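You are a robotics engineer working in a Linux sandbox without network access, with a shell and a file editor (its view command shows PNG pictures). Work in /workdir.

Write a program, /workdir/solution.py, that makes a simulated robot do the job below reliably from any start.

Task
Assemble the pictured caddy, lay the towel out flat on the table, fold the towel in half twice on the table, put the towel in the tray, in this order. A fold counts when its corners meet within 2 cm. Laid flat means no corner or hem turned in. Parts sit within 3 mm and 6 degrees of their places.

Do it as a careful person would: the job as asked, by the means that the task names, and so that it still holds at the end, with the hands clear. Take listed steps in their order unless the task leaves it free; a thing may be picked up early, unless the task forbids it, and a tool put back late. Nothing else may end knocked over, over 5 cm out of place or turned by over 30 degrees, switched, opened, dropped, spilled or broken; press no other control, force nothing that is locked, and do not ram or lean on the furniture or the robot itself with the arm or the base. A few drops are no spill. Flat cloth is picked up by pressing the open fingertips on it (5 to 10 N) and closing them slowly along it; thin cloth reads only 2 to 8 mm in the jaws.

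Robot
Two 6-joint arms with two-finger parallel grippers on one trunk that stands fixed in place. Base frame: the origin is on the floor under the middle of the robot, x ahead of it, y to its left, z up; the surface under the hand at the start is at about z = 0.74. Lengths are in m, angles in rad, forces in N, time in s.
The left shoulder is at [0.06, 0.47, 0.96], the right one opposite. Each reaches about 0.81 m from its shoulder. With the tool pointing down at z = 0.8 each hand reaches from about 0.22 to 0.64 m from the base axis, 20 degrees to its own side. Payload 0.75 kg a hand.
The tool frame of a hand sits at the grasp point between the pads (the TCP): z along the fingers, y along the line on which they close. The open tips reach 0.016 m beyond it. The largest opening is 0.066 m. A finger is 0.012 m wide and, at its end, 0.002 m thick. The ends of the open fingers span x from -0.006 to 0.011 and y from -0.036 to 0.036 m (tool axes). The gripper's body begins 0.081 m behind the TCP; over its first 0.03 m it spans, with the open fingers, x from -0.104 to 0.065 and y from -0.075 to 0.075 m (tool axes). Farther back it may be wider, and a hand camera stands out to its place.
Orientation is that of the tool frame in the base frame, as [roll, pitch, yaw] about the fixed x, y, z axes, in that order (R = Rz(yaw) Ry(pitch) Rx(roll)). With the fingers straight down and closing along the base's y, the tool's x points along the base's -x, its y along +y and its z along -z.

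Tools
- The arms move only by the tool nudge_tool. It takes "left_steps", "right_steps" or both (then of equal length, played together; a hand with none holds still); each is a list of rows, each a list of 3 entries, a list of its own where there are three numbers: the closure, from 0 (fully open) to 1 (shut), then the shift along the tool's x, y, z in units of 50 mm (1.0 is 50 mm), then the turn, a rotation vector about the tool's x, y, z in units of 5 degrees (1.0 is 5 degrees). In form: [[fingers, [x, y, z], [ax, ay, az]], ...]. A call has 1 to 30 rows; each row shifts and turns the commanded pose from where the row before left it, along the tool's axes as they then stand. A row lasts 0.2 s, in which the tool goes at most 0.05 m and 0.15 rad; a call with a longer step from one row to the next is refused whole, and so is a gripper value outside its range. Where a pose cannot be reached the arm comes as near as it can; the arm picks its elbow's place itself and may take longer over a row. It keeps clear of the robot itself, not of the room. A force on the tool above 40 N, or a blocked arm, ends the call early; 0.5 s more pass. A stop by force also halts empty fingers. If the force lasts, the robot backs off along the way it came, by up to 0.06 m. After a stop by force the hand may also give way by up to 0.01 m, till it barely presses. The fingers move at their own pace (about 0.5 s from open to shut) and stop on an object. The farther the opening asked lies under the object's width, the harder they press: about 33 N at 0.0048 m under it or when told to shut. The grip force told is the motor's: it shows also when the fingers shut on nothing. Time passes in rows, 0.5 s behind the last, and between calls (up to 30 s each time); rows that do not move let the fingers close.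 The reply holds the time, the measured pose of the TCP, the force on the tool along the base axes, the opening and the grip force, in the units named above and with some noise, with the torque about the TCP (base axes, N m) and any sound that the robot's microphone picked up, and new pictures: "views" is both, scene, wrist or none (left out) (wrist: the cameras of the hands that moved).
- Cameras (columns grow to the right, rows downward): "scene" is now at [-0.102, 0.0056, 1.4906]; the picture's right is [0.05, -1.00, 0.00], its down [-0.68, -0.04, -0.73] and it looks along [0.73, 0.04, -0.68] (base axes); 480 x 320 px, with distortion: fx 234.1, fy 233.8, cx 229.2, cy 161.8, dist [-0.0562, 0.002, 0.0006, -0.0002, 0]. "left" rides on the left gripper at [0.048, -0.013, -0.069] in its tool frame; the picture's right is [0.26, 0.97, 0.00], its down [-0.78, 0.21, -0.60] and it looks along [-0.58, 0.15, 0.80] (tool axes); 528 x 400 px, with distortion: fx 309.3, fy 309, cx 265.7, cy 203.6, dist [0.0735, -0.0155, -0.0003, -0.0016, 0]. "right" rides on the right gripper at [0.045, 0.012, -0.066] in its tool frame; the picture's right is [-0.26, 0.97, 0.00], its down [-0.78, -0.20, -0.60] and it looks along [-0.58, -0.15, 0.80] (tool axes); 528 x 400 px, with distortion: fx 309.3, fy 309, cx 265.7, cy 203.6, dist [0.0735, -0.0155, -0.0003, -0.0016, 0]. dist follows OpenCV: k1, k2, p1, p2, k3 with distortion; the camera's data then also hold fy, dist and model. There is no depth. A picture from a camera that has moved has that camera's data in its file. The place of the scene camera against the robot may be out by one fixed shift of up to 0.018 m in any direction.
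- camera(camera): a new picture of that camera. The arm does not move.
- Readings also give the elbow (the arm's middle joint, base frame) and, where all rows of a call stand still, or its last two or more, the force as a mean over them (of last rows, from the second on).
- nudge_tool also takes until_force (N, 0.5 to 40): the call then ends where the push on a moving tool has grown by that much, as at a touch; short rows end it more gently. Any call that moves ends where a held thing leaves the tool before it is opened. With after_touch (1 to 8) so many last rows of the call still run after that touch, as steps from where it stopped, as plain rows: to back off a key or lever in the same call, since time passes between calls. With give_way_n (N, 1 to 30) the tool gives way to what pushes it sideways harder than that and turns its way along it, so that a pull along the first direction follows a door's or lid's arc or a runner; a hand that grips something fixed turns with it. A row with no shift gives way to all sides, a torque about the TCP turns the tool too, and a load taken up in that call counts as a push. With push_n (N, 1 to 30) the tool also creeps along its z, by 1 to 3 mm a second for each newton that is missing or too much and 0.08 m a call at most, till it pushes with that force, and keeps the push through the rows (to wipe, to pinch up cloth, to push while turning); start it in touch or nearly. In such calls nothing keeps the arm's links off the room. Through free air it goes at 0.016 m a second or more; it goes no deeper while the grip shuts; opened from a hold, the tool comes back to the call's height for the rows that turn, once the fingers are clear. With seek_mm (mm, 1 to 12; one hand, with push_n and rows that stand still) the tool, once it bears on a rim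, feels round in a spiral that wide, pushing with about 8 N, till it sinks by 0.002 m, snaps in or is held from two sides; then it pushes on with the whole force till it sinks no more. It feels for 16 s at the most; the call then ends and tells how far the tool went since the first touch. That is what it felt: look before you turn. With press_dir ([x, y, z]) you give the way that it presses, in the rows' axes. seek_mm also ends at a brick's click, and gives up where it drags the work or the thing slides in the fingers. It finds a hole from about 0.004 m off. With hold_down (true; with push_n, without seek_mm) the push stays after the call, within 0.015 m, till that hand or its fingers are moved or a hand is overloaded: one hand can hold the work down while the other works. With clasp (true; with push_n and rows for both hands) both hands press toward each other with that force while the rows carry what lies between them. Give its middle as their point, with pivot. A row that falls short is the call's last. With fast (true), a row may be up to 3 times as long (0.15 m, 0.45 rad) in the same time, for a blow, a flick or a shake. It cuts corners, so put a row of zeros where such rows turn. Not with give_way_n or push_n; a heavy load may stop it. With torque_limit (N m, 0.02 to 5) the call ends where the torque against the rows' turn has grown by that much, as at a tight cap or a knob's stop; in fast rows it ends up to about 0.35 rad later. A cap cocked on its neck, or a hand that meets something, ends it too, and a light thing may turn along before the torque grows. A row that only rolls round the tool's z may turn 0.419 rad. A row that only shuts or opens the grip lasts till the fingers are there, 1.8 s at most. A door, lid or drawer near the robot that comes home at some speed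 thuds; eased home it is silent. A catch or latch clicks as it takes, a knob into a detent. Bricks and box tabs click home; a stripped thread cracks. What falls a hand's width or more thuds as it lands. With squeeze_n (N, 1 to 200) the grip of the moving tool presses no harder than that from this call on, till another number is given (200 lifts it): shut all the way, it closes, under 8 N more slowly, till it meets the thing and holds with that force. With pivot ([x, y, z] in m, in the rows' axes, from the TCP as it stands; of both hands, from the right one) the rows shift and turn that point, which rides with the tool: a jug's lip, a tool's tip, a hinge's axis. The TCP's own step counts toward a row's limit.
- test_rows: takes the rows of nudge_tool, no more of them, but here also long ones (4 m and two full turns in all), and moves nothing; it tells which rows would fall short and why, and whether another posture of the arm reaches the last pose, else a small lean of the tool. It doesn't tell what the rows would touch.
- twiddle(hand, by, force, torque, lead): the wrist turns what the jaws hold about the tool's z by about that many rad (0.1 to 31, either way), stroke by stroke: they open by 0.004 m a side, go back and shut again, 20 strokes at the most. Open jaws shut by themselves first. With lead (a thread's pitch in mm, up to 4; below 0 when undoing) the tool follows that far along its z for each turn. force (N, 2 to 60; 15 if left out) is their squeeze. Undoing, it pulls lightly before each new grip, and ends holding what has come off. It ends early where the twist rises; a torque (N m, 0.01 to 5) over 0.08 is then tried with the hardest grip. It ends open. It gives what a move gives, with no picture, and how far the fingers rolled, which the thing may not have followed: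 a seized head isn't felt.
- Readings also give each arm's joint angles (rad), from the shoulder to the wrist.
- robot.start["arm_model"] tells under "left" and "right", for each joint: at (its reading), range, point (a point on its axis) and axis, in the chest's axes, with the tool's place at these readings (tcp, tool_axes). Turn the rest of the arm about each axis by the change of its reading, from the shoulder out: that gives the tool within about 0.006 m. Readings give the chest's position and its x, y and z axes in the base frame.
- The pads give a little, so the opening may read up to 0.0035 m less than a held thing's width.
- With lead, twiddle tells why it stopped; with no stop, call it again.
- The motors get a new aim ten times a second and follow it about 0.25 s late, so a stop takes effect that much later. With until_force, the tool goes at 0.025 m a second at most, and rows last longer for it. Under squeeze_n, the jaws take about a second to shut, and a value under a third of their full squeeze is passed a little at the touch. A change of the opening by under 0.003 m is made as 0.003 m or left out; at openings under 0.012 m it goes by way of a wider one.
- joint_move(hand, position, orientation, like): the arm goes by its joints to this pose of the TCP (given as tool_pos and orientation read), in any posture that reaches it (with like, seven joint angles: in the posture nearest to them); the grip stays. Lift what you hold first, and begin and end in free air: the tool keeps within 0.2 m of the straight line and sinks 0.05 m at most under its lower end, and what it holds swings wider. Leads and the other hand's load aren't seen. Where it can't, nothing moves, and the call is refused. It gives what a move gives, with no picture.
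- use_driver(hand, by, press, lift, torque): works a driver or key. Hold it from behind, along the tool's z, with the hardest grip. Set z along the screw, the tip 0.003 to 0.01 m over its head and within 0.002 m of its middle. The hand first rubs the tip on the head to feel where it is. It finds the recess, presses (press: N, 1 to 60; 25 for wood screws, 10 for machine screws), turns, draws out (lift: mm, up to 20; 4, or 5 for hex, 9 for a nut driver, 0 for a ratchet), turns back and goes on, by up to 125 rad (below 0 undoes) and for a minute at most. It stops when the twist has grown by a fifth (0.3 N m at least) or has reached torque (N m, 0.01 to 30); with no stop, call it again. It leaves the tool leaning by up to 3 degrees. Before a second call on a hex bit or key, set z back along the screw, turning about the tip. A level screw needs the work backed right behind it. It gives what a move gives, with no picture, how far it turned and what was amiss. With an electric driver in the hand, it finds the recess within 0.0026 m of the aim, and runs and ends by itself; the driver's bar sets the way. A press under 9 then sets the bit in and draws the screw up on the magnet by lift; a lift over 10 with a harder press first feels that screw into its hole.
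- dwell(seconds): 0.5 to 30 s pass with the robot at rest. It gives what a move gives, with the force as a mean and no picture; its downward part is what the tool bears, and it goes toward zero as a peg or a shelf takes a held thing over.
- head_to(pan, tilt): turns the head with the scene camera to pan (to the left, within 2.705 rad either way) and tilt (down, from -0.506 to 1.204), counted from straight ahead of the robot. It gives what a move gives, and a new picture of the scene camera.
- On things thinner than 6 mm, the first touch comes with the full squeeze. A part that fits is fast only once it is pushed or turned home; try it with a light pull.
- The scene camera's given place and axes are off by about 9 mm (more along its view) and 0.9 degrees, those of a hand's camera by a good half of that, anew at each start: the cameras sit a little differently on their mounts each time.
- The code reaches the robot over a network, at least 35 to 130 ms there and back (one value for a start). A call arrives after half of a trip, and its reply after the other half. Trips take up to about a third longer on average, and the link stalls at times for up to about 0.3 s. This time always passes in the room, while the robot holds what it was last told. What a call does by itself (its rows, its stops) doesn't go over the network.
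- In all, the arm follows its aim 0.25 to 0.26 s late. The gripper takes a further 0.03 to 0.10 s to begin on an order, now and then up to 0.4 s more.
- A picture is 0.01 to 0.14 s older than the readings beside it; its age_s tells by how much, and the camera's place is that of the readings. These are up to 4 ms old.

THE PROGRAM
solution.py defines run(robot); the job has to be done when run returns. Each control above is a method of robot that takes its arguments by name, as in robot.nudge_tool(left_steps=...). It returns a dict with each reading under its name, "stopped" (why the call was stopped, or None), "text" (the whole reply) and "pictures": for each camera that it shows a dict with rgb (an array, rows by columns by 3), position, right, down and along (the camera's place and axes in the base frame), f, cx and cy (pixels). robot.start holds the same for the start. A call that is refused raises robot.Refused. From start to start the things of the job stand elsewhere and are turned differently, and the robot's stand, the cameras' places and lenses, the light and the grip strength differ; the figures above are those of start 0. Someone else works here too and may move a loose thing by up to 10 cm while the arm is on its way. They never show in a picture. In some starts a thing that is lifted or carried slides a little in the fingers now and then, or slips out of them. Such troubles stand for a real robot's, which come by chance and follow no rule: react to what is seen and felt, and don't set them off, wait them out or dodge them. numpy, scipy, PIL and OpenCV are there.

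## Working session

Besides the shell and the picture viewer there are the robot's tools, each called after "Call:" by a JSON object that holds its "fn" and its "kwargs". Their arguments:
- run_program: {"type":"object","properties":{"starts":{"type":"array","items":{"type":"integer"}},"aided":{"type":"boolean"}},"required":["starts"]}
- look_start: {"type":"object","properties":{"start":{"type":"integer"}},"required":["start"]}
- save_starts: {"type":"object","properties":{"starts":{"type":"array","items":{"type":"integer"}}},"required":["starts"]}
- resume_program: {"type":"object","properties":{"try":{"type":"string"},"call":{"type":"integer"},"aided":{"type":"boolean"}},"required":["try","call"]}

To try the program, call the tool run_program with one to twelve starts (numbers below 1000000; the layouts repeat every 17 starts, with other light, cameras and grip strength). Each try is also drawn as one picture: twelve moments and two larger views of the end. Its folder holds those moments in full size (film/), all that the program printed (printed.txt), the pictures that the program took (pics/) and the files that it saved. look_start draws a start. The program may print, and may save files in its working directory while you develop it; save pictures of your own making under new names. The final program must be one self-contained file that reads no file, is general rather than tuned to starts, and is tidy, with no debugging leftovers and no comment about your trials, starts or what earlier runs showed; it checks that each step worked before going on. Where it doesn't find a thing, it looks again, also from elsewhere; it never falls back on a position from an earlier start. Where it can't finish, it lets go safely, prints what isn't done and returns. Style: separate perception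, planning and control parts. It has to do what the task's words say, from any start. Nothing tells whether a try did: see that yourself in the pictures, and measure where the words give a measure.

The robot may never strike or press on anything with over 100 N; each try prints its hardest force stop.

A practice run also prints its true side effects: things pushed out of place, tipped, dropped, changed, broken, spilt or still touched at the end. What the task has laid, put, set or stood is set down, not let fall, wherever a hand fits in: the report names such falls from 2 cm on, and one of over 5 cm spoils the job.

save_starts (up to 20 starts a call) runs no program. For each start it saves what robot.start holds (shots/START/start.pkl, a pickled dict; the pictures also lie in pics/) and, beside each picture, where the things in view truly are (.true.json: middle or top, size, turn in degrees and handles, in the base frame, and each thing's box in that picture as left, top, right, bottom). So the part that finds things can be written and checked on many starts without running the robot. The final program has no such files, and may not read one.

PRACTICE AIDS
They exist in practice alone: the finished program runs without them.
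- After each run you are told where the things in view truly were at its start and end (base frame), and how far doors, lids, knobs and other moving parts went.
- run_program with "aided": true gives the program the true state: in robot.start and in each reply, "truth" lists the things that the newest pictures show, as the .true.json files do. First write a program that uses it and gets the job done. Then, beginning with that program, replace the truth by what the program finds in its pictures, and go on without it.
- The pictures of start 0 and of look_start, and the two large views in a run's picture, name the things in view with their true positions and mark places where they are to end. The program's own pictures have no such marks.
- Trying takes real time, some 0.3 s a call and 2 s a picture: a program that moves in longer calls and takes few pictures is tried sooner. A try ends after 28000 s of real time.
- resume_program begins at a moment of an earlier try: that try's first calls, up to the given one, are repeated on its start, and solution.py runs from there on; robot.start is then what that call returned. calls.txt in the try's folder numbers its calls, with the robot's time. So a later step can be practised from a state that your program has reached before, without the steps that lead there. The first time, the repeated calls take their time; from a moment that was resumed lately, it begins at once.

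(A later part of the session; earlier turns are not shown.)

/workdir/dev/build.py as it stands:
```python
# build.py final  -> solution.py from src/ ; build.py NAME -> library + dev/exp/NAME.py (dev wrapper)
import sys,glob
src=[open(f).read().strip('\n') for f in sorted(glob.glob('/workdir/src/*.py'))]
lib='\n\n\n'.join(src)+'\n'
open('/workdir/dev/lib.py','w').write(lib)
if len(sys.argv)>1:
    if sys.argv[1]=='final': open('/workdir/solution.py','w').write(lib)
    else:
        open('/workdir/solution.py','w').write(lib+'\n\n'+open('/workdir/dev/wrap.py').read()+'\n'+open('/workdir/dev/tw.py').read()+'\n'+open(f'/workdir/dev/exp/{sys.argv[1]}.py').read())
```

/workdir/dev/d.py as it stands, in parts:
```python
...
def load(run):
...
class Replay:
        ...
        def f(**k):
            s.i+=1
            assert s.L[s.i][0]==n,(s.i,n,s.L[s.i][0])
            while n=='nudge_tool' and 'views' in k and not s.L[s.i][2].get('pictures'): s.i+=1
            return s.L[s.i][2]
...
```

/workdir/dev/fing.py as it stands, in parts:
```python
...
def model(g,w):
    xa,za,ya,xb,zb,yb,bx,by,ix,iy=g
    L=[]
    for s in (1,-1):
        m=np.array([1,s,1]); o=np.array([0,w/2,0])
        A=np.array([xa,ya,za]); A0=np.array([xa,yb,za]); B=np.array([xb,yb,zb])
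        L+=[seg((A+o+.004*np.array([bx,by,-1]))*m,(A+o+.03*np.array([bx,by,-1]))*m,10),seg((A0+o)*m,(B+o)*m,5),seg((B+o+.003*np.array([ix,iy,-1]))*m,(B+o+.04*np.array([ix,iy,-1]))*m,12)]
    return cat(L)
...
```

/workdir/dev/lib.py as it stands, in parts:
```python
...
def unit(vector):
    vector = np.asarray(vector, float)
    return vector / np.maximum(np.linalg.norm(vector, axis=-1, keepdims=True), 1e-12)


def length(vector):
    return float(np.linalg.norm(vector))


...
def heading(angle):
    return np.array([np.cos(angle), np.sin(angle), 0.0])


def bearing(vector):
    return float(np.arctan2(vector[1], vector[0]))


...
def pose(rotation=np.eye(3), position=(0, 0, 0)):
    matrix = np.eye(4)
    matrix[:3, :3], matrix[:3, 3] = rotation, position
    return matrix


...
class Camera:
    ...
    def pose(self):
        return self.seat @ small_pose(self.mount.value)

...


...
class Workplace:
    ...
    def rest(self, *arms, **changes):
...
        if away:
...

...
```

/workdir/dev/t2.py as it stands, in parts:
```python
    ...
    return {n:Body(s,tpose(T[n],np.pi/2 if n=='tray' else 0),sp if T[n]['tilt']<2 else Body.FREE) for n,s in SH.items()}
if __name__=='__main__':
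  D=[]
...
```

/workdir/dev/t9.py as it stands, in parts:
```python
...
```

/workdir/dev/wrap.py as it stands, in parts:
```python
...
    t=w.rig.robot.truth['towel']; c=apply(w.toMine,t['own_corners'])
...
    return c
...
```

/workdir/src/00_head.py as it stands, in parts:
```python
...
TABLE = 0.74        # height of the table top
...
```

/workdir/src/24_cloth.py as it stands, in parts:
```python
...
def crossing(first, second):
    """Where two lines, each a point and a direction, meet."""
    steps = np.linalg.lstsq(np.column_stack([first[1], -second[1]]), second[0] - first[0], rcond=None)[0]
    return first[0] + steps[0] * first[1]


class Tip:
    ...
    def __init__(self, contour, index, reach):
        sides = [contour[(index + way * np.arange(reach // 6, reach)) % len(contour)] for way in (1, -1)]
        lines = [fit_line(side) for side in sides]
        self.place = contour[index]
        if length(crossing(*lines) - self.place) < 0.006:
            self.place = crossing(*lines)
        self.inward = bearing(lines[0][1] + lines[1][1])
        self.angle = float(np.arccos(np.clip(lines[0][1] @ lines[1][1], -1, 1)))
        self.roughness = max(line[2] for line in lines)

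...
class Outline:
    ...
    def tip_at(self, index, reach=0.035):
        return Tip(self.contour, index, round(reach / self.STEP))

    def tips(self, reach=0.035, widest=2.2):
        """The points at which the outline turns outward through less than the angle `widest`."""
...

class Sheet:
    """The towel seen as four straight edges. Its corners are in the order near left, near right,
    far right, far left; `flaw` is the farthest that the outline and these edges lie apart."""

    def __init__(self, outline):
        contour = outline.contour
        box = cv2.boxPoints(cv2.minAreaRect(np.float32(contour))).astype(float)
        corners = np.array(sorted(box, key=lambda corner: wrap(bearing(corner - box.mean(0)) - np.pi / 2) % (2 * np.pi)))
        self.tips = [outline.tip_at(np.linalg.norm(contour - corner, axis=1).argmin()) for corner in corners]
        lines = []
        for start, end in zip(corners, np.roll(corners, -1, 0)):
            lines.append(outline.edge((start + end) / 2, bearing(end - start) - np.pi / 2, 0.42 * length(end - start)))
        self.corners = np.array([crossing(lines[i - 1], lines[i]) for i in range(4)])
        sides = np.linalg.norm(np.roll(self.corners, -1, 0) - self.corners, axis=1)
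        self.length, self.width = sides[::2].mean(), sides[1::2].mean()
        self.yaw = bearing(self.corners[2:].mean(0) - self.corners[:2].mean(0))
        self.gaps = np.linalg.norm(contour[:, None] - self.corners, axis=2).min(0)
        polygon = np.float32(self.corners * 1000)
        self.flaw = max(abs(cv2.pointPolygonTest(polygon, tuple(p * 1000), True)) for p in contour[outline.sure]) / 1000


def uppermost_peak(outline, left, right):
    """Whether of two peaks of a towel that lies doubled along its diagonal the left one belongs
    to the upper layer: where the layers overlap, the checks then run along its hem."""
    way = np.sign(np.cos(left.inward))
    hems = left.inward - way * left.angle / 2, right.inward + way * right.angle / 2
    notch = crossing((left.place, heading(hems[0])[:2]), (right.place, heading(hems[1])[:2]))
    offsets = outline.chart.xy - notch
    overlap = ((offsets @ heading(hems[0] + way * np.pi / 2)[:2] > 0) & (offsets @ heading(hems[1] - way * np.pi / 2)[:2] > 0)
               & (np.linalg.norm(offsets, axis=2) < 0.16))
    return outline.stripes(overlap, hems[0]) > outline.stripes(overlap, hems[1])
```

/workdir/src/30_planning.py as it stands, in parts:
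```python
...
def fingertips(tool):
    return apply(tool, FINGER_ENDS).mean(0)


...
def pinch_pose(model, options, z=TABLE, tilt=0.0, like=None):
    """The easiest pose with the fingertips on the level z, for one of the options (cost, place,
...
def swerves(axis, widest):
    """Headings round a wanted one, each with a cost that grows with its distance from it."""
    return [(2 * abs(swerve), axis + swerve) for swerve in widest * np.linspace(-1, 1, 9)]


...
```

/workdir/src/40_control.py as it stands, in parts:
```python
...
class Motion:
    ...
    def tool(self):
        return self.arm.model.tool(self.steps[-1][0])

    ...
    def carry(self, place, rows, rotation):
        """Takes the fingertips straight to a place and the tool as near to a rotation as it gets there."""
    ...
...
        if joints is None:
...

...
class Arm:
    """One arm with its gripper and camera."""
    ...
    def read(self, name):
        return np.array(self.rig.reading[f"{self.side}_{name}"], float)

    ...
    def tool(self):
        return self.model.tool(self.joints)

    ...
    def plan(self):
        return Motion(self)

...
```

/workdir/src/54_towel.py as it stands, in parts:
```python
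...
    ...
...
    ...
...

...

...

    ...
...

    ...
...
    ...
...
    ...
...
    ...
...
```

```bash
        for share in np.linspace(0, 1, rows + 1)[1:]:
            if end is None or path[-1] is None:
                break
            between = fingertips(start) + share * (place - fingertips(start))
            path.append(reaching(model, between, blend(start, model.tool(end), share)[:3, :3], path[-1], FULL_STRETCH))
        if end is None or path[-1] is None:
            raise Failure(f"the {self.arm.side} arm cannot reach {place.round(2)}")
        return self.add(path[1:])

    def goto(self, tool, speed=0.25, **changes):
        """Swings to the posture for a pose."""
        joints = self.arm.model.solve(tool)
        if joints is None:
            raise Failure(f"the {self.arm.side} arm cannot reach {tool[:3, 3].round(2)}")
        return self.swing(joints, speed, **changes)

    def wait(self, rows, **changes):''')
s=s.replace('''    def plan(self):
        return Motion(self)
''','''    @property
    def tips(self):
        return fingertips(self.tool)

    @property
    def holds(self):
        return self.opening == 0 and self.width > 0.001

    def plan(self):
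        return Motion(self)
''')
a=s.index('    def grip(self'); b=s.index('    def play(self')
s=s[:a]+'''    def aim_head(self):
        self.camera = Camera(self.call("head_to", pan=0.0, tilt=0.85)["pictures"]["scene"])

    def grip(self, arms, opening, rows, **options):
        """Opens or shuts the fingers evenly over some rows, while the arms keep still."""
        steps = {}
        for arm in arms:
            openings = np.linspace(max(arm.opening, arm.width), opening, rows + 1)[1:].clip(0, OPENING)
            steps[f"{arm.side}_steps"] = [[1 - float(each) / OPENING, [0, 0, 0], [0, 0, 0]] for each in openings]
            arm.opening = opening
        if self.call("nudge_tool", **steps, **options)["stopped"]:
            self.call("nudge_tool", **{side: own[-1:] for side, own in steps.items()}, **options)
            for arm in arms:
                arm.command, arm.press = None, 0.0

'''+s[b:]
open(p,'w').write(s)
E
cat > src/42_cloth.py <<'E'
# ======================================================================================
# Control: handling cloth
# ======================================================================================

PINCH_FORCE = 7.0
FRICTION_READING = 4.5  # what the joints' friction adds to the reading of a downward push


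def bear_down(rig, arms):
    """Pushes harder till each hand bears on the table with the force for a pinch."""
    for _ in range(3):
        missing = {arm: PINCH_FORCE + FRICTION_READING - arm.read("mean force")[2] for arm in arms}
        arms = [arm for arm in arms if missing[arm] > 1.5]
        if not arms:
            return
        rig.play(*[arm.plan().wait(1, press=arm.press + 0.7 * missing[arm]).wait(1) for arm in arms])


def pinch(rig, poses, opening):
    """Sets the open fingers of some arms down at their poses, shuts them slowly and lifts a little."""
    motions = []
    for arm, tool in poses.items():
        motion = arm.plan().line(shifted(tool, 0.025 * UP), opening=opening).line(shifted(tool, 0.002 * UP), 0.04)
        motions.append(motion.wait(1, press=PINCH_FORCE + 3).wait(1))
    rig.play(*motions)
    bear_down(rig, list(poses))
    rig.grip(list(poses), 0.0, 5)
    try:
        rig.play(*[arm.plan().wait(1, press=0).shift(0.03 * UP, 0.1) for arm in poses])
    except Stopped:
        rig.play(*[arm.plan().line(shifted(tool, 0.03 * UP)) for arm, tool in poses.items()])


def carry(rig, routes, speed=0.15, rotations=None):
    """Takes the fingertips of some arms through their routes' places, in step. On the last leg
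    the tools turn to their `rotations`. Fails if cloth is lost on the way."""
    motions, holding = [arm.plan() for arm in routes], [arm for arm in routes if arm.holds]
    legs = list(zip(*routes.values()))
    for places in legs:
        wanted = {arm: pointing_down(upright_yaw(arm.tool)) for arm in routes}
        if places is legs[-1]:
            wanted.update(rotations or {})
        seconds = max(max(length(place - fingertips(motion.tool)) / speed,
                          separation(motion.tool, pose(wanted[motion.arm]))[1] / 1.2)
                      for motion, place in zip(motions, places))
        for motion, place in zip(motions, places):
            motion.carry(place, int(seconds / ROW_TIME) + 1, wanted[motion.arm])
    rig.play(*motions)
    if not all(arm.holds for arm in holding):
        raise Failure("the towel slipped out of the fingers")


def release(rig, arms, opening=0.03):
    """Opens the fingers and draws them up."""
    rig.grip(arms, opening, 1)
    carry(rig, {arm: [arm.tips + 0.06 * UP] for arm in arms})
E
python - <<'E'
p='/workdir/src/00_head.py'; s=open(p).read()
s+='''

class Stopped(Failure):
    """A move ended early."""
'''
open(p,'w').write(s)
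p='/workdir/src/40_control.py'; s=open(p).read()
s=s.replace('''raise Failure(f"a move was stopped''','''raise Stopped(f"a move was stopped''')
open(p,'w').write(s)
p='/workdir/src/50_task.py'; s=open(p).read()
s=s.replace('''        rig, fingers = self.rig, []
''','''        rig, fingers = self.rig, []
        rig.aim_head()
''')
s=s.replace('''        self.rig.play(*[arm.plan().swing(resting_posture(arm.side), **changes) for arm in arms])
''','''        away = [arm for arm in arms if np.abs(arm.joints - resting_posture(arm.side)).max() > 0.1]
        if away:
            self.rig.play(*[arm.plan().swing(resting_posture(arm.side), 0.3, **changes) for arm in away])
''')
open(p,'w').write(s)
E
cat > src/54_towel.py <<'E'
# ======================================================================================
# The task: the towel
# ======================================================================================

OFF_CLOTH = 0.006   # how far beyond an edge the outer finger is set down
IN_FINGERS = 0.02   # how much of an edge stands up between the fingers
TILTS = {1: 0.025, 2: 0.11, 4: 0.17}    # by layers: the tilt that brings the outer finger to the table
OPENINGS = {1: 0.04, 2: 0.04, 4: 0.05}


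class TowelJob:
    """Opens the towel on the free table left of the tray, folds it there and puts it away."""

    def __init__(self, place):
        self.place, self.rig = place, place.rig
        self.left, self.right = place.rig.left, place.rig.right
        self.frame = self.chart = None

    def lay_out(self):
        """Puts the frame of the work on the table's near edge, midway along the flat towel."""
        near, left = self.place.near_edge, self.place.left_edge
        corner = crossing((near.place[:2], near.pose()[:2, 1]), (left.place[:2], left.pose()[:2, 1]))
        table = pose(rot_z(near.yaw - np.pi), point(corner, TABLE))
        free = -apply(inverse(table) @ self.place.tray.pose(), TRAY.solids[0])[:, 1].max()
        gap = min(0.032, (free - TOWEL_LENGTH) / 2)
        self.frame = table @ pose(position=(0, gap + TOWEL_LENGTH / 2 - free, 0))
        self.chart = Chart((corner[0] - 0.03, corner[1] - 0.95), (corner[0] + 0.62, corner[1] + 0.02), 0.002)

    def at(self, ahead, across, height=0.0):
        return apply(self.frame, [ahead, across, height])

    def local(self, place):
        return apply(inverse(self.frame), point(place, TABLE))[:2]

    def outline(self):
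        return Outline([self.rig.look()], self.chart, self.place.bare)

    def survey(self):
        self.place.rest(self.left, self.right)
        return self.outline()

    # ---------------------------------------------------------------- taking hold

    def look_closely(self, targets):
        """Outlines seen by the hands from just above their targets (place, closing axis, swerve)."""
        motions = []
        for arm, (place, axis, widest) in targets.items():
            tool = pinch_pose(arm.model, [(cost, place, way) for cost, way in swerves(axis, widest)])
            motions.append(arm.plan().goto(tool @ pose(position=(0.02, 0, -0.12)), opening=OPENING))
        return [Outline([view], Chart(place - 0.12, place + 0.12, 0.001), self.place.bare)
                for view, (place, _, _) in zip(self.rig.play(*motions, look=True), targets.values())]

    def edge_pinch(self, arm, outline, inner, axis, widest, layers=1):
        """The pose that has the outer finger on the table beside the cloth, for a line through `inner`."""
        options = [(cost, outline.border(inner, way) + (OPENINGS[layers] / 2 - OFF_CLOTH) * heading(way)[:2], way)
                   for cost, way in swerves(axis, widest)]
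        return pinch_pose(arm.model, options, TABLE + 0.0005 * layers, TILTS[layers])

    def take_corners(self, tips, axis=None):
        """Each arm pinches up its tip, closing along `axis` or else into the tip."""
        tips, widest = dict(tips), 1.5 if axis is None else 0.6
        for _ in range(4):
            targets = {arm: (tip.inside(0.02), tip.inward if axis is None else axis, widest) for arm, tip in tips.items()}
            poses = {}
            for arm, outline in zip(targets, self.look_closely(targets)):
                tip = tips[arm] = outline.tip_near(tips[arm].place, 0.05)
                if tip is None:
                    raise Failure("a corner of the towel is not where it was seen")
                poses[arm] = self.edge_pinch(arm, outline, tip.inside(0.024), tip.inward if axis is None else axis, widest)
            pinch(self.rig, poses, OPENINGS[1])
            tips = {arm: tip for arm, tip in tips.items() if not arm.holds}
            if not tips:
                return
        raise Failure("a corner of the towel could not be pinched up")

    def take_end(self, arm, place, axis, layers):
        """Pinches up all layers of the folded towel's edge near a place; returns where it took them."""
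        for _ in range(3):
            outline, = self.look_closely({arm: (place, axis, 0.5)})
            edge = outline.edge(place, axis + np.pi, 0.03)
            place = crossing(edge, (place, heading(axis)[:2]))
            tool = self.edge_pinch(arm, outline, place + 0.014 * heading(axis)[:2], axis, 0.5, layers)
            pinch(self.rig, {arm: tool}, OPENINGS[layers])
            if arm.holds:
                return place
        raise Failure("the folded towel could not be pinched up")

    def set_down(self, routes, speed=0.12, layers=1):
        """Carries cloth along routes that end just over the table, and lets it go there."""
        rotations = {}
        for arm, route in routes.items():
            yaw = upright_yaw(arm.tool)
            options = [(cost, route[-1], way) for cost, way in swerves(yaw + np.pi / 2, 0.8)]
            rotations[arm] = pinch_pose(arm.model, options, route[-1][2], like=yaw)[:3, :3]
        carry(self.rig, routes, speed, rotations)
        release(self.rig, list(routes))

    def abreast(self, stations, span):
        """Routes for both hands through stations (ahead, height), `span` apart."""
        return {arm: [self.at(ahead, side * span / 2, height) for ahead, height in stations]
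                for arm, side in ((self.left, 1), (self.right, -1))}

    def let_go(self):
        """Lowers whatever the hands hold onto the free table and takes them away."""
        holding = [arm for arm in (self.left, self.right) if arm.holds and arm.tips[2] > TABLE + 0.05]
        if len(holding) == 2:
            span = min(length(self.left.tips - self.right.tips), 0.4)
            routes = self.abreast([(0.1, 0.36), (0.18, 0.05)], span)
        else:
            routes = {arm: [point(arm.tips, TABLE + 0.5), self.at(0.13, across, 0.5), self.at(ahead, across, 0.05)]
                      for arm, across, ahead in ((self.left, 0.0, 0.3), (self.right, -0.14, 0.15)) if arm in holding}
        if routes:
            with contextlib.suppress(Failure):
                carry(self.rig, routes)
        low = [arm for arm in (self.left, self.right) if arm.opening < OPENING or arm.tips[2] < TABLE + 0.1]
        if low:
            release(self.rig, low, OPENING)
        self.place.rest(self.left, self.right)

    # ---------------------------------------------------------------- laying it flat

    def free_corner(self, outline):
        """The tip of the heap that looks most like a corner of the towel."""
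        middle = point(outline.contour.mean(0), TABLE)
        views = [self.rig.look()] + self.place.survey(self.left, [middle], middle + [-0.1, -0.05, 0.36],
                                                      middle + [0.03, 0.08, 0.42], 2)
        tips = Outline(views, self.chart, self.place.bare).tips(0.04, 2.6)
        tips = [tip for tip in tips if length(tip.place - self.left.model.shoulder[:2, 3]) < 0.66]
        if not tips:
            raise Failure("the towel shows no tip to take it by")
        return min(tips, key=lambda tip: abs(tip.angle - np.pi / 2) + 150 * tip.roughness - 6 * length(tip.place - middle[:2]))

    def trail(self):
        """Hangs the towel from the left hand and trails it over the table. Returns its tail, and
        whether that lies as far off as it does when the hand holds a corner."""
        arm, way = self.left, 0.25
        across = 0.025 - TOWEL_LENGTH / 2
        room = np.sqrt(0.66**2 - (self.at(0, across)[1] + 0.02 - self.right.model.shoulder[1, 3])**2)
        start = self.at(np.clip(room - self.at(0, 0)[0] - 0.07, -0.03, 0.03), across)
        carry(self.rig, {arm: [arm.tips + 0.2 * UP]}, 0.2)
        hanging = reaching(arm.model, start + 0.57 * UP, pointing_down(way - np.pi / 2))
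        self.rig.play(arm.plan().swing(hanging, 0.25).wait(2))
        route = [start + run * heading(way) + height * UP for run, height in ((0.05, 0.55), (0.22, 0.43), (0.39, 0.36))]
        for _ in range(3):
            carry(self.rig, {arm: route})
            outline = self.outline()
            tail = outline.tip_near(outline.contour[(outline.contour @ heading(way)[:2]).argmin()], 0.03)
            if tail and self.local(tail.place)[0] > 0.02:
                return tail, length(tail.place - arm.tips[:2]) > 0.215
            route = [arm.tips + 0.04 * heading(way + 0.5)]
        raise Failure("the towel's tail is not to be seen")

    def take_diagonal(self, tip):
        """Takes one corner with the left hand and the opposite one with the right."""
        for _ in range(3):
            self.take_corners({self.left: tip})
            tip, long_enough = self.trail()
            if long_enough:
                return self.take_corners({self.right: tip})
            carry(self.rig, {self.left: [self.at(0.4, 0.0, 0.03)]})
            release(self.rig, [self.left])
            tip = self.survey().tip_near(tip.place, 0.08)
            if tip is None:
                break
        raise Failure("no corner of the towel was caught")

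    def lay_diagonal(self):
        """Lays the towel down doubled along its diagonal, so that its other two corners lie out as
        peaks, with the left one on top. Returns that peak."""
        span = 0.49
        routes = self.abreast([(0.07, 0.3)], span)
        routes[self.left].insert(0, self.at(0.2, 0.1, 0.4))
        routes[self.right].insert(0, self.at(0.09, -span / 2, 0.26))
        facing = {self.left: pointing_down(-np.pi / 4),
                  self.right: pointing_down(upright_yaw(self.right.tool) + 0.5)}
        carry(self.rig, routes, 0.2, facing)
        for stations, way in (([(0.07, 0.28), (0.16, 0.21), (0.3, 0.09)], -1),
                              ([(0.28, 0.31), (0.29, 0.28), (0.21, 0.21), (0.07, 0.09)], 1)):
            carry(self.rig, self.abreast(stations, span))
            outline = self.outline()
            peaks = [tip for tip in outline.tips(0.045) if way * np.cos(tip.inward) < -0.6
                     and way * (self.local(tip.place)[0] - stations[-1][0]) > 0.1 and abs(self.local(tip.place)[1]) < 0.2]
            peaks = sorted(sorted(peaks, key=lambda tip: -way * tip.place[0])[:2], key=lambda tip: -tip.place[1])
            if len(peaks) == 2 and uppermost_peak(outline, *peaks) or len(peaks) == 1 and self.local(peaks[0].place)[1] > 0.02:
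                return peaks[0]
        raise Failure("the towel did not open along its diagonal")

    def turn_hem_in(self, span):
        """Lays the towel, held by a long hem, so that its free hem lies near the robot."""
        routes = self.abreast([(0.12, 0.37), (0.06, 0.37)], span)
        for arm, route in routes.items():
            route.insert(0, point(arm.tips + 0.3 * (route[0] - arm.tips), TABLE + 0.17))
        carry(self.rig, routes, 0.2)
        carry(self.rig, self.abreast([(0.06, 0.32), (0.13, 0.25), (0.24, 0.13), (0.25, 0.05)], span))
        release(self.rig, [self.left, self.right])

    def open_up(self, outline):
        """From a heap to a towel that lies roughly open."""
        self.take_diagonal(self.free_corner(outline))
        peak = self.lay_diagonal()
        carry(self.rig, {self.left: [point(self.left.tips + [0, -0.02, 0], TABLE + 0.015)]})
        release(self.rig, [self.left])
        self.take_corners({self.left: peak})
        self.turn_hem_in(0.40)

    def draw_flat(self):
        """Lands the free hem of the hanging towel far out and draws the towel flat toward the robot."""
        span = length(self.left.tips - self.right.tips) - 0.004
        rotation = pointing_down(upright_yaw(self.right.tool))
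        far = next((ahead for ahead in np.arange(0.38, 0.28, -0.005)
                    if reaching(self.right.model, self.at(ahead + 0.004, -span / 2, 0.31), rotation) is not None), 0.28)
        near = max(far - 0.305, 0.04)
        carry(self.rig, self.abreast([(0.14, 0.16), (far - 0.1, 0.34), (far, 0.34)], span), 0.2)
        self.set_down(self.abreast([(far - 0.005, 0.29), (near + 0.15, 0.15), (near + 0.03, 0.035), (near, 0.005)], span))

    def lay_flat(self):
        """Works on the towel till it lies flat; returns its sheet."""
        relaid = 0
        for _ in range(12):
            try:
                outline = self.survey()
                sheet = Sheet(outline) if outline.area > 0.58 * TOWEL_LENGTH * TOWEL_WIDTH else None
                if sheet and self.lies_as(sheet, TOWEL_LENGTH, TOWEL_WIDTH):
                    return sheet
                span = length(sheet.tips[0].place - sheet.tips[1].place) if sheet else 0
                if span < 0.37 or relaid == 4:
                    relaid = 0
                    self.open_up(outline)
                    continue
                relaid += 1
                hem = bearing(sheet.tips[0].place - sheet.tips[1].place)
                self.take_corners({self.left: sheet.tips[0], self.right: sheet.tips[1]}, hem - np.pi / 2)
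                if span > TOWEL_LENGTH - 0.03:
                    self.draw_flat()
                else:
                    self.turn_hem_in(length(self.left.tips - self.right.tips))
            except Failure as failure:
                self.report(failure)
                self.let_go()
        raise Failure("the towel could not be laid flat")

    def report(self, failure):
        print("trying again:", failure)

    def lies_as(self, sheet, long_side, short_side):
        """Whether the sheet is a neat rectangle of this size."""
        return (abs(sheet.length - long_side) < 0.02 and abs(sheet.width - short_side) < 0.02
                and sheet.flaw < 0.012 and sheet.gaps.max() < 0.014)

    # ---------------------------------------------------------------- folding

    def fold_lengthwise(self, sheet):
        """Lays the near hem on the far one. Lifting it draws the far hem in, within reach of both arms."""
        arms, ahead = (self.left, self.right), heading(sheet.yaw)
        self.take_corners(dict(zip(arms, sheet.tips)), sheet.yaw)
        along = heading(sheet.yaw + np.pi / 2)[:2]
        insets = [(arm.tips[:2] - corner) @ along for arm, corner in zip(arms, sheet.corners)]
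        carry(self.rig, {arm: [self.at(0.06, self.local(arm.tips)[1], 0.14)] for arm in arms}, 0.12)
        hem = self.outline().edge(sheet.corners[2:].mean(0), sheet.yaw, 0.2)
        routes = {}
        for arm, corner, inset in zip(arms, sheet.corners[[3, 2]], insets):
            goal = crossing(hem, (corner + inset * along, ahead[:2])) - IN_FINGERS * ahead[:2]
            start = arm.tips[:2]
            routes[arm] = [point(start + share * (goal - start), TABLE + height)
                           for share, height in ((0.6, 0.09), (0.92, 0.035), (1.0, 0.008))]
        self.set_down(routes)

    def fold_across(self, sheet):
        """Lays the left end of the doubled towel on its right end."""
        arm, axis = self.left, sheet.yaw - np.pi / 2
        left_end, right_end = sheet.corners[[0, 3]].mean(0), sheet.corners[[1, 2]].mean(0)
        self.take_end(arm, left_end, axis, 2)
        start, offset = arm.tips[:2], (arm.tips[:2] - left_end) @ heading(sheet.yaw)[:2]
        goal = right_end + offset * heading(sheet.yaw)[:2]
        carry(self.rig, {arm: [point(start + share * (goal - start), TABLE + height)
                               for share, height in ((0.15, 0.11), (0.43, 0.17))]}, 0.12)
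        edge = self.outline().edge(right_end, axis, 0.06)
        goal = crossing(edge, (goal, heading(axis)[:2])) - IN_FINGERS * heading(axis)[:2]
        self.set_down({arm: [point(start + share * (goal - start), TABLE + height)
                             for share, height in ((0.75, 0.12), (0.95, 0.05), (1.0, 0.012))]})

    def put_in_tray(self, sheet):
        """Lifts the folded towel by its open end and draws it flat along the tray's floor."""
        arm, tray = self.right, self.place.tray.pose()
        self.take_end(arm, sheet.corners[[1, 2]].mean(0), sheet.yaw + np.pi / 2, 4)
        hang = TOWEL_LENGTH / 2 - IN_FINGERS
        carry(self.rig, {arm: [arm.tips + [0, 0.03, 0.1], arm.tips + [0, 0.03, hang + 0.04]]})
        yaw = self.place.tray.yaw + np.pi / 2
        yaw += np.pi * (abs(wrap(yaw - upright_yaw(arm.tool) + np.pi / 2)) > np.pi / 2)
        carry(self.rig, {arm: [apply(tray, [0.0, 0, hang + 0.07]), apply(tray, [0.115, 0, hang + 0.06])]},
              rotations={arm: pointing_down(yaw)})
        end = IN_FINGERS - TOWEL_LENGTH / 4
        self.set_down({arm: [apply(tray, [x, 0, TRAY_FLOOR + z]) for x, z in
                             ((0.115, hang), (end + 0.1, 0.11), (end + 0.025, 0.04), (end, 0.012))]})
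E
sed -i 's/^import itertools/import contextlib\nimport itertools/' src/00_head.py
cat > dev/wrap.py <<'E'
import pickle, time, traceback, os
np.set_printoptions(precision=4,suppress=True,linewidth=200)
def note(*a):
    with open('notes.txt','a') as f: print(*a,file=f)
class Log:
    def __init__(s,robot):
        s.r=robot; s.Refused=robot.Refused; s.start=robot.start; s.n=0; s.truth={}; s.f=open('log.pkl','wb'); s.put('start',{},robot.start)
    def put(s,n,k,r):
        pickle.dump((n,k,r),s.f); s.f.flush()
        for t in r.get('truth',[]): s.truth[t['name']]=t
    def __getattr__(s,n):
        def f(**k):
            t=time.time(); r=getattr(s.r,n)(**k); r['wall']=time.time()-t; s.n+=1; s.put(n,k,r)
            if r.get('stopped'): note('  stop #',s.n,r['stopped'][:70])
            return r
        return f
def guarded(fn):
    def run(robot):
        cv2.setNumThreads(1); t=time.time()
        try: fn(Log(robot))
        except Exception as e: note(traceback.format_exc()); print('EXC',repr(e)[:100])
        note('wall',round(time.time()-t),'cpu',round(time.process_time()))
    return run
def unknowns_of(rig): return rig.left.model.unknowns+rig.right.model.unknowns+[rig.camera.mount]
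def save_state(w,key):
    rig=w.rig; pickle.dump(([u.value for u in unknowns_of(rig)],[b.pose() for b in (w.tray,w.near_edge,w.left_edge)],w.toMine,rig.camera.seat,rig.camera.wood),open(key,'wb'))
def load_state(w,key):
    rig=w.rig; vals,poses,w.toMine,rig.camera.seat,rig.camera.wood=pickle.load(open(key,'rb'))
    for u,v in zip(unknowns_of(rig),vals): u.value[:]=v
    w.tray,w.near_edge,w.left_edge=[Body(s,p) for s,p in zip((TRAY,TABLE_EDGE,TABLE_EDGE),poses)]
def setup(robot,fresh=False):
    global W
    num=os.getcwd().split('start')[-1]; key='/workdir/dev/cache/h%s.pkl'%num; k0='/workdir/dev/cache/start_%s.pkl'%num; now=robot.start
    if now['t']>0: robot.start=pickle.load(open(k0,'rb'))
    else: pickle.dump(now,open(k0,'wb'))
    rig=Rig(robot); W=w=Workplace(rig); rig.reading.update(now); w.number=int(num)
    for a in (rig.left,rig.right): a.opening=0. if a.read('gripper_force')>3 or a.width<.001 else min(a.width+.0003,OPENING)
    if os.path.exists(key) and not fresh:
        if now['t']==0: rig.aim_head(); w.rest(rig.left,rig.right)
        load_state(w,key)
    else:
        w.calibrate(); note('cal',[round(b.support,2) for b in (w.tray,w.near_edge,w.left_edge)])
        R=rot_z(w.near_edge.yaw-np.pi); w.toMine=np.eye(4); t=robot.truth.get('tray') or robot.truth.get('towel tray')
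        if t: w.toMine=pose(R,w.tray.place-R@point(t.get('centre') or t['top'],TABLE))
        save_state(w,key)
    return rig,w
def corners(w,tag='',look=True):
    if 'towel' not in w.rig.robot.truth: return note(tag,'#',w.rig.robot.n)
    if look: w.rig.look()
    t=w.rig.robot.truth['towel']; c=apply(w.toMine,t['own_corners'])
    note(tag,'#',w.rig.robot.n,'t',round(w.rig.reading['t']),((c-[0,0,TABLE])*1000).round().astype(int).tolist(),'open',t.get('lies_open'),'top',t['top_z'])
    return c
def after(owner,name,fn):
    old=owner[name] if isinstance(owner,dict) else getattr(owner,name)
    def new(*a,**k):
        r=old(*a,**k); fn(r,*a,**k); return r
    if isinstance(owner,dict): owner[name]=new
    else: setattr(owner,name,new)
mm=lambda x:np.round(np.array(x)*1000).astype(int).tolist()
E
cat > dev/tw.py <<'E'
def _pinched(r,rig,poses,op):
    rig.look(); c=apply(W.toMine,rig.robot.truth['towel']['own_corners']) if 'towel' in rig.robot.truth else np.zeros((4,3))
    for a,T in poses.items():
        d=c-a.tips; k=np.linalg.norm(d,axis=1).argmin()
        note('  pinch #',rig.robot.n,a.side[0],'at',mm(fingertips(T)[:2]),'axis',round(np.degrees(bearing(T[:3,1]))),'lean',round(np.degrees(np.arccos(-T[2,2]))),'w',a.width,'corner',k,mm(d[k]))
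after(globals(),'pinch',_pinched)
after(Sheet,'__init__',lambda r,s,o:note('  sheet',mm([s.length,s.width]),'yaw',round(np.degrees(s.yaw)),'flaw',mm(s.flaw),'gaps',mm(s.gaps),'area',round(o.area/TOWEL_LENGTH/TOWEL_WIDTH,2)))
after(globals(),'uppermost_peak',lambda r,*a:note('  left peak on top',r))
after(TowelJob,'survey',lambda r,s:corners(W,'survey',False))
after(TowelJob,'trail',lambda r,s:(corners(W,'trail',False),note('  tail',mm(s.local(r[0].place)),'dist',mm(length(r[0].place-s.left.tips[:2])),'angle',round(np.degrees(r[0].angle)))))
after(TowelJob,'lay_diagonal',lambda r,s:corners(W,'diagonal',False))
after(TowelJob,'free_corner',lambda r,s,o:note('  free',mm(r.place),round(np.degrees(r.angle)),round(r.roughness*1000,1)))
TowelJob.report=lambda s,f:note('RETRY #',s.rig.robot.n,f,'<-',' '.join(x.name for x in traceback.extract_tb(f.__traceback__) if x.name!='new'))
E
cat > dev/exp/w1.py <<'E'
@guarded
def run(robot):
    rig,w=setup(robot); J=TowelJob(w); J.lay_out()
    sheet=J.lay_flat(); note('FLAT')
    J.fold_lengthwise(sheet); sheet=Sheet(J.survey()); note('HALF')
    J.fold_across(sheet); sheet=Sheet(J.survey()); note('QUARTER')
    J.put_in_tray(sheet); w.rest(rig.left,rig.right); corners(w,'tray')
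E
python - <<'E'
p='/workdir/dev/d.py'; s=open(p).read()
a=s.index("    if os.path.exists(f'/workdir/dev/cache/{num}.pkl'):"); b=s.index("    V={'scene'")
s=s[:a]+'''    if os.path.exists(f'/workdir/dev/cache/h{num}.pkl') and int(run[:3])>19:
        vals,poses,w.toMine,rig.camera.seat,rig.camera.wood=pickle.load(open(f'/workdir/dev/cache/h{num}.pkl','rb'))
    else: vals,poses,w.toMine=pickle.load(open(f'/workdir/dev/cache/{num}.pkl','rb'))
    for u,v in zip(rig.left.model.unknowns+rig.right.model.unknowns+[rig.camera.mount],vals): u.value[:]=v
    w.tray,w.near_edge,w.left_edge=[Body(s,p) for s,p in zip((TRAY,TABLE_EDGE,TABLE_EDGE),poses)]
'''+s[b:]
open(p,'w').write(s)
E
python dev/build.py w1; cd dev; cat > t9.py <<'E'
from d import *
mm=lambda x:np.round(np.array(x)*1000).astype(int).tolist()
for run,calls in (('018_start0',(1,23,37)),('013_start0',(58,)),('013_start2',(46,))):
    rig,V,T=load(run); w=rig.w; J=TowelJob(w); J.lay_out()
    for k in calls:
        v=[v for v in V['scene'] if v.call==k][0]; t=time.time(); o=Outline([v],J.chart,w.bare)
        try: s=Sheet(o); print(run,k,mm(s.corners),mm([s.length,s.width,s.flaw]),mm(s.gaps),round(o.area/.457/.325,2),mm([t.place for t in s.tips[:2]]),round(time.time()-t,2))
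        except Failure as f: print(f)
        print('    truth',mm(apply(w.toMine,v.truth['towel']['own_corners'])[:,:2]))
print(J.frame.round(3))
import re
for s in (0,1,2,4,8):
    rig,V,T=load(f'013_start{s}'); w=rig.w; N=open(f'/workdir/runs/013_start{s}/notes.txt').read(); J=TowelJob(w); J.lay_out()
    k=int(re.findall(rf'^laid # (\d+)',N,re.M)[0]); v=[v for v in V['scene'] if v.call==k][0]; o=Outline([v],J.chart,w.bare); way=-1
    peaks = [tip for tip in o.tips(0.045) if way * np.cos(tip.inward) < -0.6 and way * (J.local(tip.place)[0] - .3) > 0.1 and abs(J.local(tip.place)[1]) < 0.2]
    peaks = sorted(sorted(peaks, key=lambda tip: -way * tip.place[0])[:2], key=lambda tip: -tip.place[1]); print(s,[mm(J.local(p.place)) for p in peaks],len(peaks)==2 and uppermost_peak(o,*peaks))
E
python t9.py
```

```text
018_start0 1 [[282, 436], [292, -28], [620, -44], [617, 438]] [473, 331, 11] [14, 4, 51, 10] 0.95 [[294, 434], [296, -32]] 0.05
    truth [[300, -37], [607, -25], [611, 434], [294, 431]]
018_start0 23 [[371, 438], [380, -40], [546, -39], [541, 433]] [475, 168, 14] [16, 10, 9, 7] 0.53 [[386, 435], [384, -37]] 0.04
    truth [[535, -29], [531, -35], [539, 427], [542, 423]]
018_start0 37 [[376, 188], [402, -218], [568, 127], [588, 252]] [267, 302, 53] [7, 178, 5, 30] 0.31 [[389, 188], [394, -36]] 0.04
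    truth [[538, -34], [530, -40], [550, 173], [498, -59]]
013_start0 58 [[340, 441], [334, -35], [566, -42], [613, 424]] [473, 253, 21] [20, 4, 13, 13] 0.79 [[356, 437], [335, -29]] 0.03
    truth [[335, -37], [502, 15], [610, 411], [352, 434]]
013_start2 46 [[317, 431], [313, -52], [568, -47], [572, 389]] [459, 256, 51] [32, 8, 10, 4] 0.79 [[345, 415], [319, -55]] 0.03
    truth [[321, -53], [578, -29], [575, 422], [346, 415]]
[[ 1.    -0.005  0.     0.242]
 [ 0.005  1.     0.     0.193]
 [ 0.     0.     1.     0.74 ]
 [ 0.     0.     0.     1.   ]]
0 [[125, 89], [175, -162]] True
1 [[137, 17], [77, -116]] False
2 [[96, 86], [149, -149]] True
4 [[64, 82], [95, -126]] True
8 [[72, 81], [79, -130]] True
```

```bash
cd /workdir; python - <<'E'
p='src/24_cloth.py'; s=open(p).read()
a=s.index('class Sheet:'); b=s.index('def uppermost_peak')
s=s[:a]+'''class Sheet:
    """The towel seen as a quadrangle. Its corners are in the order near left, near right, far
    right, far left; `flaw` is the farthest that the outline lies from the quadrangle's sides."""

    def __init__(self, outline):
        contour = outline.contour
        box = cv2.boxPoints(cv2.minAreaRect(np.float32(contour))).astype(float)
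        box = np.array(sorted(box, key=lambda corner: (bearing(corner - box.mean(0)) - np.pi / 2) % (2 * np.pi)))
        sides = unit(np.roll(box, -1, 0) - box)
        self.tips = [outline.tip_at((contour @ outward).argmax(), 0.045) for outward in np.roll(sides, 1, 0) - sides]
        self.corners = np.array([tip.place for tip in self.tips])
        self.sides = np.linalg.norm(np.roll(self.corners, -1, 0) - self.corners, axis=1)
        self.yaw = bearing(self.corners[[0, 3]].mean(0) - self.corners[[1, 2]].mean(0)) - np.pi / 2
        polygon = np.float32(self.corners * 1000)
        self.flaw = max(abs(cv2.pointPolygonTest(polygon, tuple(p * 1000), True)) for p in contour[::4]) / 1000
        self.area = outline.area


'''+s[b:]
s=s.replace('''        if length(crossing(*lines) - self.place) < 0.006:
''','''        self.bluntness = length(crossing(*lines) - self.place)
        if self.bluntness < 0.006:
''')
open(p,'w').write(s)
p='src/54_towel.py'; s=open(p).read()
s=s.replace('''        return (abs(sheet.length - long_side) < 0.02 and abs(sheet.width - short_side) < 0.02
                and sheet.flaw < 0.012 and sheet.gaps.max() < 0.014)''','''        return (np.abs(sheet.sides - [long_side, short_side] * 2).max() < 0.022 and sheet.flaw < 0.018
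                and all(abs(tip.angle - np.pi / 2) < 0.45 and tip.bluntness < 0.008 for tip in sheet.tips))''')
s=s.replace("span = length(sheet.tips[0].place - sheet.tips[1].place) if sheet else 0","span = sheet.sides[0] if sheet else 0")
s=s.replace("for _ in range(12):\n            try:","for _ in range(ROUNDS):\n            try:").replace("OFF_CLOTH = 0.006","ROUNDS = 12\nOFF_CLOTH = 0.006")
open(p,'w').write(s)
p='dev/tw.py'; s=open(p).read()
s=s.replace("mm([s.length,s.width]),'yaw',round(np.degrees(s.yaw)),'flaw',mm(s.flaw),'gaps',mm(s.gaps)","mm(s.sides),'yaw',round(np.degrees(s.yaw)),'flaw',mm(s.flaw),'blunt',mm([t.bluntness for t in s.tips]),'ang',[round(np.degrees(t.angle)) for t in s.tips]")
open(p,'w').write(s)
E
sed -i 's/^@guarded/ROUNDS=4\n@guarded/' dev/exp/w1.py; python dev/build.py w1; cd dev; sed -i 's/mm(\[s.length,s.width,s.flaw\]),mm(s.gaps)/mm(s.sides),mm(s.flaw),mm([t.bluntness for t in s.tips]),[round(np.degrees(t.angle)) for t in s.tips]/' t9.py; python t9.py | head -10
cat > fake.py <<'E'
# kinematic dry run: a robot that reaches every command exactly, to test planning code without the simulator
from d import *
def dry(run,call=None):
    rig,V,T=load(run); w=rig.w; J={a:a.joints for a in (rig.left,rig.right)}
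    Arm.joints=property(lambda s:J[s]); Arm.width=property(lambda s:.002 if s.opening==0 else s.opening)
    def play(*ms,look=False,**o):
        for m in ms:
            Q=np.array([s[0] for s in m.steps]); jump=np.abs(np.diff(Q,axis=0)).max()
            if jump>.3: print('   jump',m.arm.side,round(jump,2),np.abs(np.diff(Q,axis=0)).max(0).round(2))
            J[m.arm],m.arm.opening,m.arm.press=m.steps[-1]
        rig.time+=max(len(m.steps) for m in ms)*.2+1
    def grip(arms,op,rows,**o):
        for a in arms: a.opening=op
    rig.play=play; rig.grip=grip; rig.time=0; rig.J=J
    return rig,w
if __name__=='__main__':
    import lib
    lib.bear_down=lambda *a:None
    for run in ('013_start0','013_start1','013_start3','013_start4','013_start8'):
        rig,w=dry(run); j=TowelJob(w); j.lay_out(); L,R=rig.left,rig.right; print(run)
        def take(d,axis,wd,layers=1):
            pinch(rig,{a:pinch_pose(a.model,[(c,p[:2],way) for c,way in swerves(axis[a] if isinstance(axis,dict) else axis,wd)],TABLE,TILTS[layers]) for a,p in d.items()},.04) if not [rig.play(a.plan().goto(pinch_pose(a.model,[(c,p[:2],way) for c,way in swerves(axis,wd)])@pose(position=(.02,0,-.12)))) for a,p in d.items()] is None else 0
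        def step(name,f):
            try: f(); print('  ',name,'ok',round(rig.time))
            except Failure as e: print('  ',name,'FAIL',e)
            except StopIteration: print('  ',name,'ok',round(rig.time))
        def halt(): raise StopIteration
        j.outline=halt; w.rest(L,R)
        step('A',lambda:take({L:j.at(.28,.2)},-1.6,1.5)); step('trail',j.trail); step('C',lambda:take({R:j.at(.12,-.17)},.25,1.5)); step('diag',j.lay_diagonal)
        step('diag2',lambda:carry(rig,j.abreast([(0.28, 0.31), (0.29, 0.28), (0.21, 0.21), (0.07, 0.09)],.49))); step('diag3',lambda:carry(rig,j.abreast([(0.07, 0.28), (0.16, 0.21), (0.3, 0.09)],.49)))
        step('rel',lambda:release(rig,[L])); step('B',lambda:take({L:j.at(.1,.08)},-.1,1.5)); step('hem',lambda:j.turn_hem_in(.4)); w.rest(L,R)
        step('N',lambda:take({L:j.at(.1,.21),R:j.at(.1,-.21)},0,.6)); step('flat',j.draw_flat); print('    near',j.local(L.tips).round(3)); w.rest(L,R)
        class S: pass
        s=S(); s.yaw=0; s.corners=np.array([j.at(*p)[:2] for p in ((.03,.228),(.03,-.228),(.35,-.228),(.35,.228))]); s.tips=[0,0]
        j.take_corners=lambda t,ax:take({L:j.at(.045,.21),R:j.at(.045,-.21)},0,.6)
        class O:
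            def edge(s,m,o,h): return (j.at(.28,0)[:2],np.array([0,1.])) if abs(o)<.5 else (m,np.array([1.,0]))
        j.outline=O; step('fold1',lambda:j.fold_lengthwise(s)); w.rest(L,R)
        s.corners=np.array([j.at(*p)[:2] for p in ((.12,.228),(.12,-.228),(.28,-.228),(.28,.228))])
        j.take_end=lambda a,p,ax,n:take({a:p+.014*heading(ax)[:2]},ax,.5,n)
        step('fold2',lambda:j.fold_across(s)); w.rest(L,R); step('tray',lambda:j.put_in_tray(s))
E
python fake.py
```

```text
018_start0 1 [[293, 435], [294, -32], [609, 3], [614, 434]] [466, 316, 431, 320] 115 [4, 4, 4, 5] [97, 88, 87, 101] 0.95 [[293, 435], [294, -32]] 0.04
    truth [[300, -37], [607, -25], [611, 434], [294, 431]]
018_start0 23 [[390, 440], [388, -34], [557, -27], [540, 428]] [475, 169, 455, 151] 18 [8, 8, 4, 2] [79, 78, 97, 105] 0.53 [[390, 440], [388, -34]] 0.04
    truth [[535, -29], [531, -35], [539, 427], [542, 423]]
018_start0 37 [[373, 181], [386, -32], [554, -30], [562, 237]] [214, 168, 267, 197] 35 [5, 7, 3, 4] [110, 83, 99, 117] 0.31 [[373, 181], [386, -32]] 0.04
    truth [[538, -34], [530, -40], [550, 173], [498, -59]]
013_start0 58 [[357, 436], [333, -34], [551, -41], [613, 409]] [471, 219, 455, 258] 16 [3, 5, 11, 4] [103, 91, 72, 106] 0.79 [[357, 436], [333, -34]] 0.03
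    truth [[335, -37], [502, 15], [610, 411], [352, 434]]
013_start2 46 [[348, 419], [319, -54], [595, -24], [580, 436]] [474, 277, 460, 233] 35 [7, 5, 6, 21] [99, 83, 97, 40] 0.79 [[348, 419], [319, -54]] 0.03
    truth [[321, -53], [578, -29], [575, 422], [346, 415]]
013_start0
   A ok 8
   trail ok 20
   C ok 30
   diag ok 37
   diag2 ok 43
   diag3 ok 48
   rel ok 49
   B ok 57
   hem ok 66
   N ok 87
   flat ok 98
    near [0.075 0.208]
   fold1 ok 125
   fold2 ok 146
   tray ok 173Traceback (most recent call last):
  File "/workdir/dev/fake.py", line 20, in <module>
    rig,w=dry(run); j=TowelJob(w); j.lay_out(); L,R=rig.left,rig.right; print(run)
          ~~~^^^^^
  File "/workdir/dev/fake.py", line 4, in dry
    rig,V,T=load(run); w=rig.w; J={a:a.joints for a in (rig.left,rig.right)}
            ~~~~^^^^^
  File "/workdir/dev/d.py", line 16, in load
    rig=Rig(r); w=rig.w=Workplace(rig)
  File "/workdir/dev/lib.py", line 1147, in __init__
    self.left, self.right = Arm(self, "left"), Arm(self, "right")
                            ~~~^^^^^^^^^^^^^^
  File "/workdir/dev/lib.py", line 1075, in __init__
    self.camera = Camera(rig.reading["pictures"][side], self.model, self.joints, self.width)
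                                                                    ^^^^^^^^^^^
  File "/workdir/dev/fake.py", line 5, in <lambda>
    Arm.joints=property(lambda s:J[s]); Arm.width=property(lambda s:.002 if s.opening==0 else s.opening)
                                 ~^^^
KeyError: <lib.Arm object at 0x7f911a86fd90>
```

```bash
cd /workdir/dev; python - <<'E'
s=open('fake.py').read()
s=s.replace("def dry(run,call=None):\n","OLD=Arm.joints,Arm.width\ndef dry(run,call=None):\n    Arm.joints,Arm.width=OLD\n")
open('fake.py','w').write(s)
E
python fake.py | tr '\n' ' ' | sed 's/013_/\n013_/g; s/  */ /g'
```

```text
013_start0 A ok 8 trail ok 20 C ok 30 diag ok 37 diag2 ok 43 diag3 ok 48 rel ok 49 B ok 57 hem ok 66 N ok 87 flat ok 98 near [0.075 0.208] fold1 ok 125 fold2 ok 146 tray ok 173 
013_start1 A ok 8 trail ok 19 C ok 29 diag ok 37 diag2 ok 43 diag3 ok 48 rel ok 49 B ok 57 hem ok 67 N ok 87 flat ok 99 near [0.06 0.208] fold1 ok 125 fold2 ok 146 tray ok 173 
013_start3 A ok 13 trail ok 24 C ok 34 diag ok 41 diag2 ok 47 diag3 ok 52 rel ok 54 B ok 61 hem ok 72 N ok 90 flat ok 103 near [0.045 0.208] fold1 FAIL the place [0.51 0.12] is out of reach fold2 ok 144 tray FAIL the place [0.45 0.12] is out of reach 
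013_start4 A ok 12 trail ok 24 C ok 33 diag ok 41 diag2 ok 47 diag3 ok 52 rel ok 53 B ok 61 hem ok 71 N ok 90 flat ok 102 near [0.06 0.208] fold1 FAIL the place [0.5 0.1] is out of reach fold2 ok 144 tray ok 171 
013_start8 A ok 12 trail ok 24 C ok 34 diag ok 41 diag2 ok 47 diag3 ok 52 rel ok 54 B ok 61 hem ok 71 N ok 92 jump left 0.33 [0. 0.15 0.33 0. 0.19 0. ] flat ok 104 near [0.075 0.208] jump right 0.41 [0.08 0.04 0.1 0.41 0.15 0.27] fold1 ok 131 fold2 ok 152 tray ok 179 
```

```bash
cd /workdir; python - <<'E'
p='src/54_towel.py'; s=open(p).read()
s=s.replace("self.at(0.06, self.local(arm.tips)[1], 0.14)] for","self.at(0.05, self.local(arm.tips)[1], 0.2)] for")
s=s.replace("for share, height in ((0.6, 0.09), (0.92, 0.035), (1.0, 0.008))]","for share, height in ((0.05, 0.145), (0.6, 0.09), (0.92, 0.035), (1.0, 0.008))]")
open(p,'w').write(s)
p='dev/fake.py'; s=open(p).read()
s=s.replace("np.abs(np.diff(Q,axis=0)).max(0).round(2))","(i:=np.abs(np.diff(Q,axis=0)).max(1).argmax()),len(Q),Q[i].round(2),Q[i+1].round(2),fingertips(m.arm.model.tool(Q[i])))")
s=s.replace("j.at(.28,0)[:2]","j.at(.22,0)[:2]").replace("((.12,.228),(.12,-.228),(.28,-.228),(.28,.228))","((.055,.228),(.055,-.228),(.22,-.228),(.22,.228))")
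open(p,'w').write(s)
E
python dev/build.py w1; cd dev; python fake.py | tr '\n' ' ' | sed 's/013_/\n013_/g; s/  */ /g; s/[A-Za-z0-9]* ok [0-9]*//g'
```

```text
013_start0            near [0.075 0.208]    
013_start1            near [0.06 0.208] jump right 0.36 12 15 [ 0.91 1.07 0.76 -0.04 0.84 -0.71] [ 0.83 1.09 0.81 0.32 0.76 -0.99] [0.483 0.053 0.775]    
013_start3            near [0.045 0.208] jump right 0.35 13 15 [ 0.93 1.1 0.81 0.33 0.64 -0.69] [ 0.88 1.14 0.84 0.67 0.59 -0.9 ] [0.439 0.121 0.762]    
013_start4            near [0.06 0.208] jump right 0.39 13 15 [ 0.93 1.11 0.81 0.33 0.69 -0.88] [ 0.85 1.17 0.79 0.71 0.71 -1.19] [0.439 0.104 0.761]    
013_start8           jump left 0.33 9 16 [ 0.02 0.33 1.11 -0.06 1.75 1.54] [ 0.02 0.47 0.77 -0.06 1.94 1.54] [0.507 0.473 1.05 ]  near [0.075 0.208]    
```

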